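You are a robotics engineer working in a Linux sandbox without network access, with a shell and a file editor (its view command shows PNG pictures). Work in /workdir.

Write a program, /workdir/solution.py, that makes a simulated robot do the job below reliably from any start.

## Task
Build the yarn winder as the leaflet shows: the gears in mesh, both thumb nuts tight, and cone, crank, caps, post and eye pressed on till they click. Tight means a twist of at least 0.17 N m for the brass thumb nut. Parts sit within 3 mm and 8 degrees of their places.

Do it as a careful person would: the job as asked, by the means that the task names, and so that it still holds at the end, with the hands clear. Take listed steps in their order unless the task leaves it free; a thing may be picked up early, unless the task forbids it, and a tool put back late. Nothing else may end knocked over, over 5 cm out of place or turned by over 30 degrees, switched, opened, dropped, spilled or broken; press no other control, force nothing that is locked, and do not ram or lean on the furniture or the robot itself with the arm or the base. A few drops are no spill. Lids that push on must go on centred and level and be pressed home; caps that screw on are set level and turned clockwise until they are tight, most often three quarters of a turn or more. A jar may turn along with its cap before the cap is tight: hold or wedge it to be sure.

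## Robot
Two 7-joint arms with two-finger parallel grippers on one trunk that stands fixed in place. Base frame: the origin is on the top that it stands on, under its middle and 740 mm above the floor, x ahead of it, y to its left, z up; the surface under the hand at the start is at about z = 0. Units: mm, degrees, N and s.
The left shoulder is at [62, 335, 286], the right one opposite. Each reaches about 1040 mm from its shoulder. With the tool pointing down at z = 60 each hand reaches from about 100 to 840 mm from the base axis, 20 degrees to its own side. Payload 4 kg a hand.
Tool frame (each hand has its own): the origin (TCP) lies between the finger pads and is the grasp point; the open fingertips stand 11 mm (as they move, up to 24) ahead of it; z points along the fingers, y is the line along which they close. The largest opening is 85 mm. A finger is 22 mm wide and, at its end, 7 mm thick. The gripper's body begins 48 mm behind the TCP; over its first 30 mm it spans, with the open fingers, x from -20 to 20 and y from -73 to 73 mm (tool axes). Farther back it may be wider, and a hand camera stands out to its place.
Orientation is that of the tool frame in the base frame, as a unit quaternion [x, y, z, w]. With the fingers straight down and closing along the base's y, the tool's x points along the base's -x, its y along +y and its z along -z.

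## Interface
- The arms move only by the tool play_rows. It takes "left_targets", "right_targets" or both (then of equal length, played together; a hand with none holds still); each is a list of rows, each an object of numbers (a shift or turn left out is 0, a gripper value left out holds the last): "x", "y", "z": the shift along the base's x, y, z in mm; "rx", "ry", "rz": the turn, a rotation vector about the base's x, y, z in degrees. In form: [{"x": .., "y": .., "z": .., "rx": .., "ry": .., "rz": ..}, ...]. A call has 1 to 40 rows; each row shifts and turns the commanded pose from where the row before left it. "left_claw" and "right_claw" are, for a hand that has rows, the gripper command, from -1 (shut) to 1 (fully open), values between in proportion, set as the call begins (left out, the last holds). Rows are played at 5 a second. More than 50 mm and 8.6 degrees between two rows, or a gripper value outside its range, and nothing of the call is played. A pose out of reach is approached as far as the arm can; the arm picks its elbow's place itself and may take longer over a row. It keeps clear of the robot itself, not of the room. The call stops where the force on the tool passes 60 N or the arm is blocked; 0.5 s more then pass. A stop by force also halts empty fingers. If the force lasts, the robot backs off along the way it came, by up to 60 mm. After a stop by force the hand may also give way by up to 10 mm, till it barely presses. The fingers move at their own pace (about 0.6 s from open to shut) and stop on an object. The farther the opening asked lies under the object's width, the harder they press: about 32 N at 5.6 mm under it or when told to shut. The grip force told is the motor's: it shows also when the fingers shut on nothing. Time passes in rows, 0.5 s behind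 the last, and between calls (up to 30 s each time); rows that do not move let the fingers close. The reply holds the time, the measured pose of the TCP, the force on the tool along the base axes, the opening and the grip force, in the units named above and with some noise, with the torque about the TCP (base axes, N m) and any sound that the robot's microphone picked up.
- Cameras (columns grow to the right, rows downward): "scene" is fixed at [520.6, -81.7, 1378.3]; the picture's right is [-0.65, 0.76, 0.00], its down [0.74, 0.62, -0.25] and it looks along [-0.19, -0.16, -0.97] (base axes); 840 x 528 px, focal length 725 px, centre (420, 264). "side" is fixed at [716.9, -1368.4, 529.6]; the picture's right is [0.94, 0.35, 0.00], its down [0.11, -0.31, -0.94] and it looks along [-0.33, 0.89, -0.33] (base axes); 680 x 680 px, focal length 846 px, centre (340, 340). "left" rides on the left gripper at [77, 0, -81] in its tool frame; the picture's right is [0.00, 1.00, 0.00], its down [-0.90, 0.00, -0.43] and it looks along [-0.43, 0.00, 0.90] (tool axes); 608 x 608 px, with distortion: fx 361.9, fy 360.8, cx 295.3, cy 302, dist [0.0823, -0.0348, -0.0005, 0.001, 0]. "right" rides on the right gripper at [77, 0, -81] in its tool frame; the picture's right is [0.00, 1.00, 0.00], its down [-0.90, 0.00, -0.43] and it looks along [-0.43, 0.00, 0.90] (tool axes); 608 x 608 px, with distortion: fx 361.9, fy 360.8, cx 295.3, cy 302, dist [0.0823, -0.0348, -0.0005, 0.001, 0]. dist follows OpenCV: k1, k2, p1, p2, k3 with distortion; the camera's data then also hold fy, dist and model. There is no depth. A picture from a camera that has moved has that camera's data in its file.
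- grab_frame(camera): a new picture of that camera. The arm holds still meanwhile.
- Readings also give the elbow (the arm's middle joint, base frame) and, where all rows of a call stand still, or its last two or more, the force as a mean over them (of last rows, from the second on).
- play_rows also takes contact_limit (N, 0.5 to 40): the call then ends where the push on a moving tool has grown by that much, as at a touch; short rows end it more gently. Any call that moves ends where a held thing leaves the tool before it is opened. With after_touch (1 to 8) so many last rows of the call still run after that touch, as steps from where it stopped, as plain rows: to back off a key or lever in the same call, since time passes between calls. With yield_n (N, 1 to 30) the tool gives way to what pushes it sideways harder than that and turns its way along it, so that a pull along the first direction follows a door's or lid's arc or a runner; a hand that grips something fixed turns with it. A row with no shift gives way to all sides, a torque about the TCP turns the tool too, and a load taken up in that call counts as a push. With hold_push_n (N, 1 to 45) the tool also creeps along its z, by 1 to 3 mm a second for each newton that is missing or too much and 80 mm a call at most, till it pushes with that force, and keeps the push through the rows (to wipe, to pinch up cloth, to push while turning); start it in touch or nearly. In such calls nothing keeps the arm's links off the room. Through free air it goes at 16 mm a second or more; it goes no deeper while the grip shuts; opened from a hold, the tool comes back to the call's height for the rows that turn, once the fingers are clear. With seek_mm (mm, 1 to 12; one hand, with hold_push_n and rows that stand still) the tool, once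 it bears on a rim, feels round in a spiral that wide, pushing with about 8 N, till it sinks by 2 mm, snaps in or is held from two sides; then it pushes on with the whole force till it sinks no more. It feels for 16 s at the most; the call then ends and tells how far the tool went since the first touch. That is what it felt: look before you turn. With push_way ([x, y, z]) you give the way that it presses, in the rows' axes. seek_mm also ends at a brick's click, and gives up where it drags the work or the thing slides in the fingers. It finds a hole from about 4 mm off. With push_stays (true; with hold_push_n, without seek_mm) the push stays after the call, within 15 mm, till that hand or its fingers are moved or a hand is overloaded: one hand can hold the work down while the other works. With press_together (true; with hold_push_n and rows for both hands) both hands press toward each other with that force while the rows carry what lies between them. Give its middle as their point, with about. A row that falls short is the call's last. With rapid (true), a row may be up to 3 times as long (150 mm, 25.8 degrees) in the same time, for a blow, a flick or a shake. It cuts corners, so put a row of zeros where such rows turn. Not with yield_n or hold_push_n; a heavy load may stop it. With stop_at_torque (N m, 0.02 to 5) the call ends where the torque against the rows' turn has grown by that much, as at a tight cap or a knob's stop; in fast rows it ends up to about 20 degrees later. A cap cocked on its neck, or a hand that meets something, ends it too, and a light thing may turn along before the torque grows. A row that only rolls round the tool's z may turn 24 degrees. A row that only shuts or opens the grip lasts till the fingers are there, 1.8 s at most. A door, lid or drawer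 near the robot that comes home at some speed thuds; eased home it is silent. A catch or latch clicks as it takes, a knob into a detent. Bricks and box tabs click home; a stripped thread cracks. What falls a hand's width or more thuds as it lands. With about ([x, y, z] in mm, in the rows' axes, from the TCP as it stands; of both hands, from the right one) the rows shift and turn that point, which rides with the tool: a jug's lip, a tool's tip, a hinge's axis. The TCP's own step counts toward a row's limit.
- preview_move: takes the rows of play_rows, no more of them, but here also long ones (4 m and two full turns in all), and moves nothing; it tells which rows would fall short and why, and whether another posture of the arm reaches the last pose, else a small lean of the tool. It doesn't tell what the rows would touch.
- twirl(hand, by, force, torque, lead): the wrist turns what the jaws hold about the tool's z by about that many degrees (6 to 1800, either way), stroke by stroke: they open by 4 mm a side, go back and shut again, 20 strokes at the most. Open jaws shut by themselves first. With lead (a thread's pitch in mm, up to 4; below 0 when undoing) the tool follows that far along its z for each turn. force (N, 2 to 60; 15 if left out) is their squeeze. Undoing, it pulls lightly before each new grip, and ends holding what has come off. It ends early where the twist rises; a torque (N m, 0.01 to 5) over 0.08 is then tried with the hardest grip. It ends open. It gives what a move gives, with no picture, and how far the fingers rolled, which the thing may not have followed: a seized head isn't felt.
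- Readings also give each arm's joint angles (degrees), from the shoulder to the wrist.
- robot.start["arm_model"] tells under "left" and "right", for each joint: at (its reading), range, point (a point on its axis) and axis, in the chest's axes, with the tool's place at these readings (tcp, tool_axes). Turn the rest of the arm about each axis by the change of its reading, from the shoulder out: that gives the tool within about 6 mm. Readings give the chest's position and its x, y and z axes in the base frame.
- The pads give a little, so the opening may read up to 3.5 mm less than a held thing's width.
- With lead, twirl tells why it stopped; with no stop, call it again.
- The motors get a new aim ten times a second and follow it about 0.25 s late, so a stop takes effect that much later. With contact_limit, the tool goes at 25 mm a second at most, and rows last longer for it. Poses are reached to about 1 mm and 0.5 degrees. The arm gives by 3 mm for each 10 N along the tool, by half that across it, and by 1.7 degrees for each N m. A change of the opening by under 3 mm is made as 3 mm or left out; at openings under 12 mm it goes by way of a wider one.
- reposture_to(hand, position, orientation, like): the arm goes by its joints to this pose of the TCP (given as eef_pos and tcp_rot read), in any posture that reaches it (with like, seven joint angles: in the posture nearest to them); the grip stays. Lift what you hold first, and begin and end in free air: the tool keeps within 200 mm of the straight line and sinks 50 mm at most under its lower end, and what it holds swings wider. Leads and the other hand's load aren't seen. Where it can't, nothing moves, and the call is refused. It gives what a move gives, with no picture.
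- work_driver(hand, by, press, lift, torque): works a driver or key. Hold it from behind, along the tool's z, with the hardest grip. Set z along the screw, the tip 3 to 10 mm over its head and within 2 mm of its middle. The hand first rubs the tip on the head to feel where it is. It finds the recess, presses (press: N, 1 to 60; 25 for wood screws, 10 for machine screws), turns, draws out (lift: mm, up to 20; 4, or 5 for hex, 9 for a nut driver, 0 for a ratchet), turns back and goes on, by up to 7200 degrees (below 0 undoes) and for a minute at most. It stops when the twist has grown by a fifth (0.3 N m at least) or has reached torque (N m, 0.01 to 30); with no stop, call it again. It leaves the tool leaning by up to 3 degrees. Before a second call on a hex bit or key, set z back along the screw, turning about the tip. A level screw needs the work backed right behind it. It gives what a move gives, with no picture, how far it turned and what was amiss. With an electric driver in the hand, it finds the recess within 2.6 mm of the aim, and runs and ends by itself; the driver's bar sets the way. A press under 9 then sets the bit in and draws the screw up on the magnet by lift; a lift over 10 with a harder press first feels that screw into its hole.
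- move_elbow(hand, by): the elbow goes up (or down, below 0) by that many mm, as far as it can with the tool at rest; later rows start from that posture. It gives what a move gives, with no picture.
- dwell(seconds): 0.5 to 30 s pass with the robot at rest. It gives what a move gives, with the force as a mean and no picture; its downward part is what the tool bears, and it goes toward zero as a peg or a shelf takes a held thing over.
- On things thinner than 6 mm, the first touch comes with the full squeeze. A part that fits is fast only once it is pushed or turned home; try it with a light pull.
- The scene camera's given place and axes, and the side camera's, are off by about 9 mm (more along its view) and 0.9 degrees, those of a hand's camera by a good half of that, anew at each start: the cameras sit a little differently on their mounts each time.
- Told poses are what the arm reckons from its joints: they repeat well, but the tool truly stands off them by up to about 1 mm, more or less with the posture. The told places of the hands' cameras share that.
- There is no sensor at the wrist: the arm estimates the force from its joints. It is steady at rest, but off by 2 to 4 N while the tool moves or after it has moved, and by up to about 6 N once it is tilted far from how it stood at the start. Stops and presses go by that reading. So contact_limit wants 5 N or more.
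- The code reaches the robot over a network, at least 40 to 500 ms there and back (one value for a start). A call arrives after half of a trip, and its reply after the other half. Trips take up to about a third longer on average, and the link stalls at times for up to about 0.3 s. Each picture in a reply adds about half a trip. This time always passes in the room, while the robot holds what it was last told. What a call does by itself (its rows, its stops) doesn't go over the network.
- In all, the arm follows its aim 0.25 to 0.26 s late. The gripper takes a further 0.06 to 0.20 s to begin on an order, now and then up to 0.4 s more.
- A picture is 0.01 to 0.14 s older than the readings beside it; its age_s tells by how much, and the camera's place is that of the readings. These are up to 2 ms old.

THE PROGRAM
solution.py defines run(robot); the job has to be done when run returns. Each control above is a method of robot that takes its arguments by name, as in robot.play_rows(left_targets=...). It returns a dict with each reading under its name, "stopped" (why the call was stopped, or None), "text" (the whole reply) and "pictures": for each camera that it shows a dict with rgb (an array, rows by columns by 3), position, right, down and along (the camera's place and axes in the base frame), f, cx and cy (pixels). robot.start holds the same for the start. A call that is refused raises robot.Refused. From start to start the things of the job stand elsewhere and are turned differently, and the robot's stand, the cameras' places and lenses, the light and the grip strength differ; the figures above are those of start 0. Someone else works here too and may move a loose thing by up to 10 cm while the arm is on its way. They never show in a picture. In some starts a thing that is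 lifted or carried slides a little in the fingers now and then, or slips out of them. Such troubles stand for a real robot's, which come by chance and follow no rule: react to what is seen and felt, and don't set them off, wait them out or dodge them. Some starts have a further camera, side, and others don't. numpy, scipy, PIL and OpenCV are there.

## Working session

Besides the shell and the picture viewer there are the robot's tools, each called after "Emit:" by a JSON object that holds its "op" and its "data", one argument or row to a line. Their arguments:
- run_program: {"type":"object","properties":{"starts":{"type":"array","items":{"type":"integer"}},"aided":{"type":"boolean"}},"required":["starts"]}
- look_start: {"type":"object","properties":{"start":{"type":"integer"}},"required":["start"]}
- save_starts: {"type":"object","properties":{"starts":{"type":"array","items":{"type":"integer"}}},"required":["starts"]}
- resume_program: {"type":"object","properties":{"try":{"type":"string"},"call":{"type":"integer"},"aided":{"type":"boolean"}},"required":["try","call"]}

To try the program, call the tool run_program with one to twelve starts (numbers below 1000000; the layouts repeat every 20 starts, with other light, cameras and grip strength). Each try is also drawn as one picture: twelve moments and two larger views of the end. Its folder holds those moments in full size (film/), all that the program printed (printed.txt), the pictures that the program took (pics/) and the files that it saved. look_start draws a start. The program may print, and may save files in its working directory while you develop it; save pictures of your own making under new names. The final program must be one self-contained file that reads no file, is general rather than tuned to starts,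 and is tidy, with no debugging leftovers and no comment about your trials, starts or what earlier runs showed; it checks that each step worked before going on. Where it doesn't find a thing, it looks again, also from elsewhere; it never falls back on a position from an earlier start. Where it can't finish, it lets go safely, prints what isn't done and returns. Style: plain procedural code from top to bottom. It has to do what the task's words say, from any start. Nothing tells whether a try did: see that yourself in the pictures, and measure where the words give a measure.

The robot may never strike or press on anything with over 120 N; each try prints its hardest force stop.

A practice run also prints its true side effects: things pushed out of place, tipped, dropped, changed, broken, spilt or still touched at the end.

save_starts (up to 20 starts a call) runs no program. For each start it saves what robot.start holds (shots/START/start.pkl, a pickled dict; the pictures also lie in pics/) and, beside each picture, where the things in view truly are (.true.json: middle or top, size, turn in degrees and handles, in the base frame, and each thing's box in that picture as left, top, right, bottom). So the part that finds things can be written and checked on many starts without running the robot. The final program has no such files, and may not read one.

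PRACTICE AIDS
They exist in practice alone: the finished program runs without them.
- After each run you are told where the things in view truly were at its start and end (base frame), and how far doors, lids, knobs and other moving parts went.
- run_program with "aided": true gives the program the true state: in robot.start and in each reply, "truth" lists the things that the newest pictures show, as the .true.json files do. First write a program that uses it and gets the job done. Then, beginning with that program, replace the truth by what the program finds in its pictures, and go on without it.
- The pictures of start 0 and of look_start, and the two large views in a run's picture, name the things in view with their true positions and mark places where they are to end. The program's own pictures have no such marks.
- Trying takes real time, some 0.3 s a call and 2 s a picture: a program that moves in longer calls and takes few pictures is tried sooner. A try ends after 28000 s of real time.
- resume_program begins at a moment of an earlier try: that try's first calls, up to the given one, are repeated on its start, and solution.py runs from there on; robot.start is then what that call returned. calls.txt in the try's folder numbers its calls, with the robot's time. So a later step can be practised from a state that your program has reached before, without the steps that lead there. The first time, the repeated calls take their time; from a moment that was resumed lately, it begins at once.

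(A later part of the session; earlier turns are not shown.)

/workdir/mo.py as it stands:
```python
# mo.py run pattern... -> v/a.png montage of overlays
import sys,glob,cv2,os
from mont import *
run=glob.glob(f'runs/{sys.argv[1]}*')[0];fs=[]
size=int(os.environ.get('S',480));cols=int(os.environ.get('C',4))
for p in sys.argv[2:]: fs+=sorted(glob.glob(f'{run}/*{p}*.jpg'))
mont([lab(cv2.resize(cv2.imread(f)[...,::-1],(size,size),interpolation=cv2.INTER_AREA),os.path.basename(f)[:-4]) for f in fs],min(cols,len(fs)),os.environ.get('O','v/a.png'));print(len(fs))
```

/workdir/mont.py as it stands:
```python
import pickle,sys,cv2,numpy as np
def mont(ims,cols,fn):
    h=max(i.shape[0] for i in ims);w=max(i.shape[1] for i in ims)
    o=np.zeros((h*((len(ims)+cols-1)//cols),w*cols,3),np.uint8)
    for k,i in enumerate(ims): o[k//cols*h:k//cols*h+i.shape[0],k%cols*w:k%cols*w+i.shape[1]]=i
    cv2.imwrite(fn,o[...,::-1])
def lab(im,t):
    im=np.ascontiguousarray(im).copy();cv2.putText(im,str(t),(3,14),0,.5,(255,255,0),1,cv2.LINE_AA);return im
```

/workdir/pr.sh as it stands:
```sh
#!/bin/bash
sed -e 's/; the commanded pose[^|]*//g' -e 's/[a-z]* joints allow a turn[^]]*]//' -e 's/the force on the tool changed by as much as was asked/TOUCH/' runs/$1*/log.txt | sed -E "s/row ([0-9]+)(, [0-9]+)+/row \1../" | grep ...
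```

```bash
cd /workdir; W=200 ./pr.sh 023 | sed -e 's/the [a-z]* tool went since the first touch//' | awk 'NR>0' | grep -v "^\S* \S* \S* stroke [0-2]\?0 " | cut -c1-190; cat runs/023*/printed.txt
```

```text
[460s c0 p2] STEP first nut 0 call 2
[468s c2 p3] look nut [-0.29 -0.41 -0.16  0.    0.    0.  ] fit 0.92 share 1.01 score 0.57
[474s c5 p3] grip nut right tilt 0 [ 0.3   0.64  0.35 -0.15 -0.06 -0.18] F [-1.04, 1.27, 1.18] M [-0.3, -0.29, 0.2] w 25.2 g 32.6
[483s c8 p4] in hand nut tight [ 0.06  0.58 -0.07 -0.    0.    0.  ] 0.66 loose [-0.06  0.6  -0.11  0.   -0.93 -0.53] 0.68
[483s c8 p4] winder [-0.13 -0.4   0.    0.    0.    0.13] 0.60
[485s c9 p4] hover [-0.26 -0.03 15.2   0.1  -0.04  0.14] F [1.8, 1.1, -0.4] M [-0.18, 0.2, 0.06] w 25.2 g 32.5
[487s c10 p4] lower [ 0.14 -0.13  5.9   0.1  -0.04  0.14] F [-0.3, 1.2, 0.6] M [-0.35, -0.01, 0.01] w 24.8 g 33.2
[635s c69 p4] stroke 29 [  0.82   0.62  -0.1    0.17  -0.37 -72.  ] F [-3.5, 4.4, 2.1] M [-0.06, -0.14, 0.09] w 24.4 g 33.2
[639s c71 p4] stroke 30 [  1.52  -0.28   0.6    0.04  -0.36 -27.68] F [0.8, 0.6, 1.3] M [-0.18, 0.08, -0.05] w 24.8 g 32.4
[644s c73 p4] stroke 31 [  1.42   1.12   0.2    0.04   0.13 -12.27] F [0.8, -0.8, 1.6] M [-0.19, -0.29, -0.08] w 24.4 g 33.2
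[648s c75 p4] stroke 32 [  1.42   0.92   0.7    0.04  -0.13 -10.94] F [0.4, -2.6, -0.4] M [-0.16, -0.24, -0.2] w 24.4 g 32.9
[650s c77 p5] winder [ 0.88  1.68  0.    0.    0.   -0.37] 0.69
[650s c77 p5] check nut [0.   0.   0.03 0.   0.   0.  ] 0.73 [([54.0, 68.0], -32.0, 0)]
[650s c77 p5] STEP second nut 0 call 82
[658s c79 p6] look nut [-1.12 -0.98 -0.14  0.    0.    0.  ] fit 0.94 share 1.01 score 0.72
[664s c82 p6] grip nut right tilt 0 [-0.15  0.18 -0.06 -0.23  0.03 -0.06] F [-0.17, -0.24, 1.61] M [-0.05, -0.08, -0.04] w 24.8 g 32.9
[671s c85 p7] in hand nut tight [-0.65  0.82 -0.01 -0.   -0.    0.02] 0.68 loose [-1.06  0.82  0.35 -0.   -0.69  0.04] 0.69
[671s c85 p7] winder [-0.05  0.76  0.    0.    0.   -0.32] 0.73
[674s c86 p7] hover [ 0.15 -0.38 14.54  0.2   0.37  0.04] F [1.0, 1.3, 0.2] M [-0.24, 0.06, 0.06] w 24.8 g 33.3
[675s c87 p7] lower [ 0.17 -0.73  5.95  0.1  -0.09  0.04] F [0.3, -0.3, 3.0] M [-0.18, -0.1, 0.08] w 24.8 g 32.6
[814s c146 p7] stroke 29 [ -0.18   0.13  -0.35  -0.15  -0.25 -71.74] F [-0.7, -1.9, 1.3] M [-0.52, 0.42, -0.05] w 24.8 g 32.6
[818s c148 p7] stroke 30 [ -0.88   0.23   0.25  -0.12   0.46 -24.96] F [-1.4, 2.1, -0.4] M [-0.3, -0.24, 0.0] w 24.8 g 32.9
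[822s c150 p7] stroke 31 [  0.32   0.53   0.75   0.13   0.02 -71.9 ] F [0.1, 0.9, -0.5] M [-0.31, -0.14, -0.04] w 24.8 g 33.0
[828s c152 p7] stroke 32 [ -0.88  -0.57  -0.85   0.37   0.11 -39.24] F [-0.8, 0.1, 0.6] M [-0.17, -0.2, -0.18] w 24.4 g 33.1
[832s c154 p7] stroke 33 [ -1.08  -0.27  -0.05  -0.07   0.04 -23.34] F [-1.3, 1.2, 0.1] M [-0.13, -0.24, -0.18] w 24.8 g 32.9
[834s c156 p8] winder [-0.85 -0.93  0.    0.    0.   -0.27] 0.75
[834s c156 p8] check nut [0.   0.   0.11 0.   0.   0.  ] 0.72 [([54.0, 68.0], -105.0, 0)]
[834s c156 p8] STEP platter 0 call 164
[841s c158 p9] look platter [-1.2  -1.44  0.19  0.    0.    0.  ] fit 0.96 share 1.01 score 0.67
[847s c161 p9] grip platter right tilt 0 [ 0.47  0.57  0.22 -0.14  0.08  0.13] F [0.88, 0.93, 0.14] M [-0.11, 0.09, 0.11] w 24.1 g 32.7
[852s c164 p10] in hand platter tight [ 0.17 -0.43 -0.19 -0.    0.   -0.4 ] 0.63 loose [ 0.28 -0.43 -0.32 -0.    0.16 -0.63] 0.65
[852s c164 p10] winder [-0.1   0.02  0.    0.    0.    0.11] 0.64
[852s c164 p10] support pinion [0. 0. 0. 0. 0. 0.] [0.0]
[855s c165 p10] hover [ 0.08  0.09 12.97  0.36 -0.2   0.1 ] F [1.4, 1.9, 0.2] M [-0.35, 0.17, 0.13] w 24.1 g 33.0
[856s c166 p10] lower [ 0.44  0.38 10.67 -0.11 -0.14  0.1 ] F [0.5, 0.5, -0.4] M [-0.1, -0.11, -0.04] w 24.1 g 33.0
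[858s c167 p10] twist -10 [  0.07   0.51   9.97   0.06   0.22 -10.13] F [1.1, 1.1, 7.2] M [-0.3, -0.02, -0.03] w 24.1 g 32.6
[859s c168 p10] twist -20 [  0.23  -0.13   9.37   0.18   0.11 -20.22] F [-1.2, 1.3, 3.0] M [-0.13, -0.34, -0.06] w 24.1 g 32.6
[866s c169 p10] push 8 {'seek_mm': 3} [ -0.63   0.09   0.97   0.09  -1.06 -20.33] F [0.63, 2.41, 6.92] M [-0.27, -0.01, -0.09] w 24.1 g 33.2 : [-1.3, 0.3, -8.5
[869s c171 p11] winder [-0.27  0.03  0.    0.    0.   -0.01] 0.62
[869s c171 p11] check platter [0.   0.   0.69 0.   0.   0.  ] 0.66 [([72.0, 99.0], -166.0, 0)]
[869s c171 p11] STEP cone 0 call 182
[869s c171 p11] detour post left 0 (500.4,195.9,-0.1) yaw -27.7 lean 0.0 to (434.8,96.5,-0.1) yaw -60.0 lean 0.0
[880s c173 p12] look post [-0.6  -0.21 -0.01  0.    0.    0.44] fit 0.82 share 1.01 score 0.36
[886s c176 p12] grip post left tilt 0 [ 0.31 -0.03 -0.09  0.1   0.06  0.16] F [-1.32, -1.84, 1.43] M [0.3, -0.25, 0.02] w 14.0 g 32.8
[897s c181 p13] in hand post tight [-0.15 -0.84  0.   -0.   -0.   -1.08] 0.29 loose [ 1.78 -0.78  1.28 -0.    1.78 -2.64] 0.27
[901s c183 p13] set down post [-0.29 -0.37 -0.24 -0.    0.03 -0.23] F [-0.9, -1.5, 2.6] M [0.38, -0.19, -0.05] w 14.0 g 32.9
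[904s c185 p13] detour cone right 45 (614.6,184.4,21.0) yaw -177.6 lean 95.7 to (284.6,146.0,-0.1) yaw -60.0 lean 0.0
[926s c189 p14] look cone [-2.18 -1.91  0.31 -0.   -0.   -0.28] fit 0.98 share 1.01 score 0.79
[932s c192 p14] grip cone right tilt 45 [-0.11  0.28  0.21 -0.07  0.28 -0.09] F [0.93, -0.27, 0.87] M [-0.22, 0.21, -0.07] w 33.1 g 32.8
[940s c195 p15] in hand cone tight [-0.18 -0.31  0.13  0.    0.    0.02] 0.66 loose [-0.02 -0.3   0.07  0.    0.6   0.03] 0.68
[944s c197 p15] set down cone [-0.62  0.97  0.97  0.21  0.1  -0.09] F [1.2, 2.6, 0.4] M [-0.19, 0.02, 0.31] w 33.1 g 32.4
[966s c204 p16] look cone [0.11 1.88 0.22 0.   0.   0.  ] fit 0.98 share 1.01 score 0.72
[972s c207 p16] grip cone left tilt 0 [-0.44  0.01  0.34  0.06 -0.22  0.13] F [-0.22, -2.04, 2.1] M [0.33, -0.1, 0.0] w 33.1 g 32.7
[981s c210 p17] in hand cone tight [ 2.4  -0.3  -0.06  0.    0.   -0.04] 0.47 loose [ 2.55 -0.28 -0.02  0.    0.15  0.95] 0.69 USED [ 2.54 -0.28 -0.   -0.    0.16  0.93] 0.69
[981s c210 p17] winder [ 1.09  1.09  0.    0.    0.   -0.  ] 0.68
[981s c210 p17] support platter [-0.03  0.01  0.    0.    0.    0.  ] [0.74]
[984s c211 p17] hover [-0.21 -0.57 19.01 -0.22 -0.13 -0.3 ] F [-0.9, -1.7, 2.1] M [0.34, -0.19, 0.0] w 32.8 g 33.3
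[986s c212 p17] lower [ 0.54 -0.34  1.52  0.14 -0.1   0.21] F [-0.5, -1.7, 8.8] M [0.28, 0.01, 0.02] w 32.8 g 32.6
[987s c213 p17]    SOUND heard: snap
[987s c213 p17] push 22 {} [ 0.53 -0.9   0.41  0.09  0.01 -0.11] F [-1.91, -0.47, 18.14] M [0.35, 0.19, 0.01] w 32.8 g 32.6 heard: snap
[990s c215 p18] winder [ 0.17 -0.26  0.    0.    0.   -0.01] 0.65
[990s c215 p18] check cone [0.   0.   0.22 0.   0.   0.  ] 0.61 [([83.0, 161.0], 135.0, 0)]
[990s c215 p18] STEP green cap 0 call 233
[998s c217 p19] look green cap [ 0.74  0.15 -0.01  0.    0.    0.  ] fit 0.96 share 1.01 score 0.56
[1004s c220 p19] grip green cap left tilt 0 [ 0.01 -0.77  0.21 -0.39 -0.13 -0.02] F [-0.36, -0.47, 2.27] M [0.12, -0.15, 0.0] w 27.9 g 32.5
[1010s c223 p20] in hand green cap tight [ 1.42 -0.38  0.23  0.   -0.    0.01] 0.47 loose [ 1.87 -0.53 -0.07  0.    3.4   0.26] 0.61
[1010s c223 p20] winder [0.05 0.24 0.   0.   0.   0.02] 0.66
[1010s c223 p20] support cone [-0.01 -0.06  0.    0.    0.    0.  ] [0.64]
[1013s c224 p20] hover [ 0.29  0.01 10.47  0.01 -0.21 -0.23] F [-0.6, 0.1, 0.7] M [-0.02, -0.15, 0.12] w 27.9 g 33.5
[1014s c225 p20] lower [ 0.84 -0.64  1.37 -0.08  0.12 -0.34] F [0.1, -0.4, 7.4] M [0.16, -0.05, -0.05] w 27.9 g 33.0
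[1016s c226 p20]    SOUND heard: snap
[1016s c226 p20] push 22 {} [ 2.2  -1.94 -0.14 -0.52  0.01  0.11] F [-1.85, -0.42, 17.25] M [0.28, -0.21, -0.07] w 27.9 g 33.1 heard: snap
[1019s c228 p21] winder [-0.16 -0.05  0.    0.    0.    0.  ] 0.66
[1019s c228 p21] check green cap [ 0.    0.   -0.63  0.    0.    0.  ] 0.46 []
[1019s c228 p21] STEP crank 0 call 249
[1019s c228 p21] detour crank right 45 (606.6,-353.2,13.1) yaw -45.4 lean 90.0 to (309.7,121.1,-0.1) yaw -120.0 lean 0.0
[1029s c230 p22] look crank [-0.92 -1.45  0.12 -0.   -0.   -0.03] fit 0.94 share 1.01 score 0.80
[1035s c233 p22] grip crank right tilt 45 [ 0.22  0.52  0.21 -0.28  0.02 -0.02] F [0.53, -0.55, 2.17] M [-0.2, 0.1, -0.11] w 8.1 g 33.0
[1052s c238 p23] in hand crank tight [ 0.6  -0.57 -0.31  0.    0.   -0.09] 0.74 loose [ 0.99 -0.42 -0.94  0.    0.48  0.01] 0.77
[1056s c240 p23] set down crank [ 0.36 -0.14  0.03 -0.06  0.02 -0.08] F [1.3, 3.6, -0.4] M [-0.41, -0.08, 0.47] w 8.1 g 32.9
[1075s c246 p24] look crank [ 1.27  0.65  0.02  0.    0.   -0.8 ] fit 0.86 share 1.01 score 0.61
[1081s c249 p24] grip crank left tilt 0 [ 0.14 -0.23  0.03 -0.26 -0.01  0.14] F [-1.28, -1.19, 1.44] M [0.24, -0.26, -0.02] w 8.1 g 32.8
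[1090s c252 p25] in hand crank tight [-0.07 -0.74  0.02 -0.    0.   -0.77] 0.21 loose [-0.55 -1.28 -3.2  -0.   -3.45 -0.58] 0.26 USED [-3.18 -1.51 -0.79 -0.   -3.23 -1.35] 0.30
[1090s c252 p25] winder [ 0.02  0.27  0.    0.    0.   -0.05] 0.68
[1090s c252 p25] support drive gear [ 0.01 -0.    0.    0.    0.    1.42] [0.17, 0.17, 0.2, 0.17, 0.21, 0.18, 0.17, 0.17, 0.18]
[1093s c253 p25] hover [ 0.72 -0.46 14.52 -0.14 -0.08 -0.11] F [-1.8, -1.7, 0.5] M [0.33, -0.24, -0.1] w 8.1 g 33.1
[1095s c254 p25] lower [ 0.62  0.47  3.63  0.02 -0.08 -0.11] F [-2.8, -0.1, 2.1] M [0.25, -0.44, -0.08] w 8.1 g 32.4
[1097s c255 p25] push 22 {} [ 2.07  0.84 -0.08 -0.14 -0.08  0.08] F [-3.44, 4.58, 15.46] M [0.34, 0.06, -0.04] w 8.1 g 32.8 
[1098s c256 p25] push 34 {} [ 2.35  0.26 -9.37  0.02 -0.24  0.17] F [-3.87, 7.91, 24.34] M [0.32, 0.0, 0.07] w 8.1 g 32.5 
[1100s c257 p25] push 44 {} [  3.31  -0.92 -11.19  -0.47  -0.07   0.16] F [-6.5, 11.5, 38.47] M [0.25, 0.2, 0.16] w 8.1 g 33.2 
[1104s c259 p26] winder [ 0.12 -0.    0.    0.    0.   -0.04] 0.65
[1104s c259 p26] check crank [ 0.    0.    1.06  0.    0.   -1.1 ] 0.37 [([73.0, 118.0], 88.0, 0)]
[1107s c261 p26] grip crank left tilt 0 [ 1.38  0.5  -0.22  0.08  0.08  0.34] F [-3.14, -1.17, 0.2] M [0.24, -0.48, -0.04] w 8.1 g 33.1
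[1108s c262 p26] lower [ 0.75 -0.11  1.01 -0.08 -0.24 -0.  ] F [0.1, 0.1, 4.2] M [0.19, -0.24, -0.04] w 8.1 g 32.3
[1110s c263 p26] push 22 {} [ 2.15  1.29 -2.39 -0.08 -0.24  0.  ] F [-1.42, 5.93, 17.07] M [0.16, 0.04, 0.01] w 8.1 g 33.0 
[1111s c264 p26]    SOUND heard: snap
[1111s c264 p26] push 34 {} [  2.65   1.09 -12.49  -0.08  -0.24   0.  ] F [-2.08, 8.25, 24.1] M [0.17, -0.06, -0.03] w 8.1 g 32.4 heard: snap
[1114s c266 p27] winder [-0.15 -0.03  0.    0.    0.    0.06] 0.63
[1114s c266 p27] check crank [ 0.    0.   -1.32  0.    0.   -3.56] 0.33 [([72.0, 117.0], 83.0, 0)]
[1114s c266 p27] STEP grip 0 call 293
[1125s c270 p28] look grip [0.63 1.13 0.03 0.   0.   0.  ] fit 0.82 share 1.01 score 0.71
[1131s c273 p28] grip grip left tilt 0 [-0.12 -0.09 -0.43  0.22 -0.06  0.45] F [-1.07, -1.97, 1.86] M [0.39, -0.23, 0.09] w 20.0 g 33.0
[1136s c276 p29] in hand grip tight [-1.25 -0.25 -0.1  -0.   -0.   -0.  ] 0.25 loose [-2.15 -0.82  0.59  0.    0.45  0.01] 0.47 USED [-1.31 -0.91 -1.01  0.   -1.28 -0.12] 0.50
[1136s c276 p29] winder [-0.04 -0.05  0.    0.    0.    0.07] 0.62
[1136s c276 p29] support crank [-0.09 -0.15  0.    0.    0.   -1.9 ] [0.11, 0.15, 0.18, 0.28, 0.46, 0.22, 0.19, 0.14, 0.12]
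[1139s c277 p29] hover [-0.16 -0.24 34.94  0.01  0.12  0.1 ] F [-0.6, -1.3, 1.9] M [0.14, -0.17, -0.07] w 20.0 g 32.7
[1142s c278 p29] lower [ 0.1   0.42  0.64 -0.07  0.2   0.1 ] F [-0.3, 0.9, 5.8] M [0.14, -0.06, 0.03] w 20.0 g 32.8
[1144s c280 p30] winder [0.   0.02 0.   0.   0.   0.05] 0.61
[1144s c280 p30] check grip [ 0.    0.   -0.51  0.    0.    0.  ] 0.55 [([85.0, 109.0], -176.0, 1)]
[1144s c280 p30] STEP end cap 0 call 310
[1154s c282 p31] look end cap [-0.56  0.23  0.05  0.    0.    0.  ] fit 0.81 share 1.01 score 0.66
[1160s c285 p31] grip end cap right tilt 0 [ 0.04  1.24  0.41  0.26  0.02 -0.28] F [0.64, -0.35, 1.68] M [0.07, -0.07, 0.01] w 16.0 g 32.5
[1174s c290 p32] in hand end cap tight [-0.46 -0.27 -0.04 -0.   -0.   -0.  ] 0.49 loose [-0.23 -0.26 -0.34 -0.    0.38 -0.01] 0.51
[1174s c290 p32] winder [-0.82 -0.84  0.    0.    0.   -0.13] 0.55
[1174s c290 p32] support crank [-0.01  0.19  0.    0.    0.   -0.91] [0.16, 0.24, 0.2, 0.27, 0.45, 0.28, 0.23, 0.2, 0.13]
[1176s c291 p32] hover [-0.13 -0.29 10.04 -0.23 -0.36 -0.16] F [0.9, 1.4, 1.3] M [-0.21, -0.06, -0.03] w 16.0 g 32.9
[1178s c292 p32] lower [ 0.84  0.61  1.44  0.2  -0.08 -0.  ] F [0.7, 0.7, 2.2] M [0.08, 0.03, 0.11] w 16.0 g 32.0
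[1180s c293 p32]    SOUND heard: snap
[1180s c293 p32] push 22 {} [ 3.    3.77 -1.56  0.54 -0.41 -0.  ] F [-2.31, 4.08, 16.05] M [-0.12, -0.33, -0.07] w 16.0 g 33.7 heard: snap
[1183s c295 p33] winder [-0.11 -0.17  0.    0.    0.    0.04] 0.53
[1183s c295 p33] check end cap [0.   0.   3.65 0.   0.   0.  ] 0.29 [([108.0, 122.0], 27.0, 1)]
[1188s c297 p33] grip end cap right tilt 0 [-0.08 -0.13 -0.15  0.12  0.2   0.19] F [0.69, 0.91, 0.53] M [-0.24, 0.1, 0.09] w 16.0 g 33.2
[1190s c298 p33] lower [ 0.14  1.01  3.55  0.   -0.    0.  ] F [0.1, 1.3, 2.9] M [-0.15, -0.21, -0.01] w 16.0 g 32.9
[1192s c300 p34] winder [-0.16  0.02  0.    0.    0.    0.03] 0.57
[1192s c300 p34] check end cap [0.   0.   4.94 0.   0.   0.  ] 0.26 [([108.0, 122.0], 27.0, 2)]
[1197s c302 p34] grip end cap right tilt 0 [ 0.37  0.15  0.17 -0.24  0.27  0.06] F [0.85, 1.21, 0.36] M [-0.22, -0.06, 0.05] w 16.0 g 32.4
[1199s c303 p34] lower [ 0.86  1.38  4.24  0.1  -0.06 -0.  ] F [0.1, 0.8, 0.7] M [-0.04, -0.15, -0.14] w 16.0 g 32.8
[1201s c305 p35] winder [ 0.35  0.26  0.    0.    0.   -0.05] 0.56
[1201s c305 p35] check end cap [0.   0.   5.37 0.   0.   0.  ] 0.24 [([108.0, 122.0], 27.0, 2)]
[1206s c307 p35] grip end cap right tilt 0 [-0.17  0.29 -0.77 -0.12 -0.2   0.05] F [0.74, 2.07, 0.65] M [-0.36, -0.04, 0.05] w 16.0 g 33.1
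[1208s c308 p35] lower [ 0.46  0.76  4.97  0.1  -0.06  0.  ] F [0.3, 3.8, 0.2] M [-0.44, 0.02, -0.13] w 16.0 g 32.4
[1225s c309 p35] push 8 {'seek_mm': 3} [ 0.99  1.01  4.47  0.2  -0.11  1.24] F [-0.16, 2.05, 8.04] M [-0.05, -0.09, 0.06] w 16.0 g 32.7 : [-0.1, -0.9, 0.0]
[1225s c309 p35] DEAD END the end cap does not sit as it should
[1236s c313 p35]    SOUND heard: pop
[1238s c315 p36] in hand end cap tight [ 0.25  0.    0.02  0.   -0.   -0.  ] 0.08 loose [-1.15  0.4   4.42 -0.    0.16  0.06] 0.44 USED [-1.69  0.41  5.16 -0.    0.32 -0.04] 0.48
[1241s c317 p36] set down end cap [-0.15  0.89  0.51 -0.13  0.13  0.05] F [-0.2, 0.1, 4.2] M [-0.11, -0.1, 0.19] w 16.0 g 32.4
[1247s c321 p36] END real 904 cpu 53
```

View /workdir/runs/023_start3/film.png

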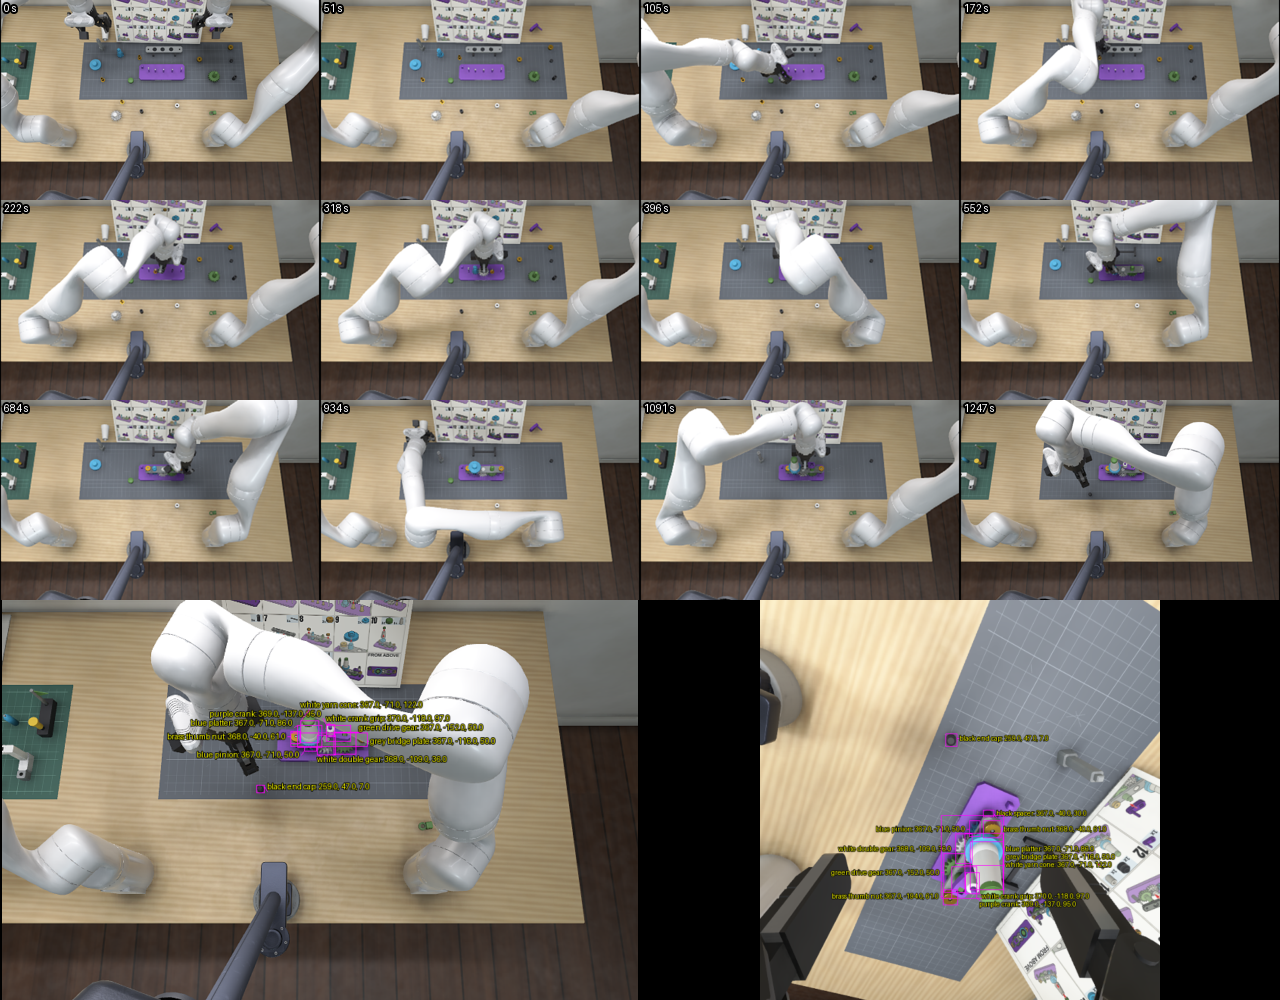

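```bash
cd /workdir && S=420 C=4 python3 mo.py 023 line_cone line_green line_crank done_crank line_grip line_end o033_done
```

```text
8
```

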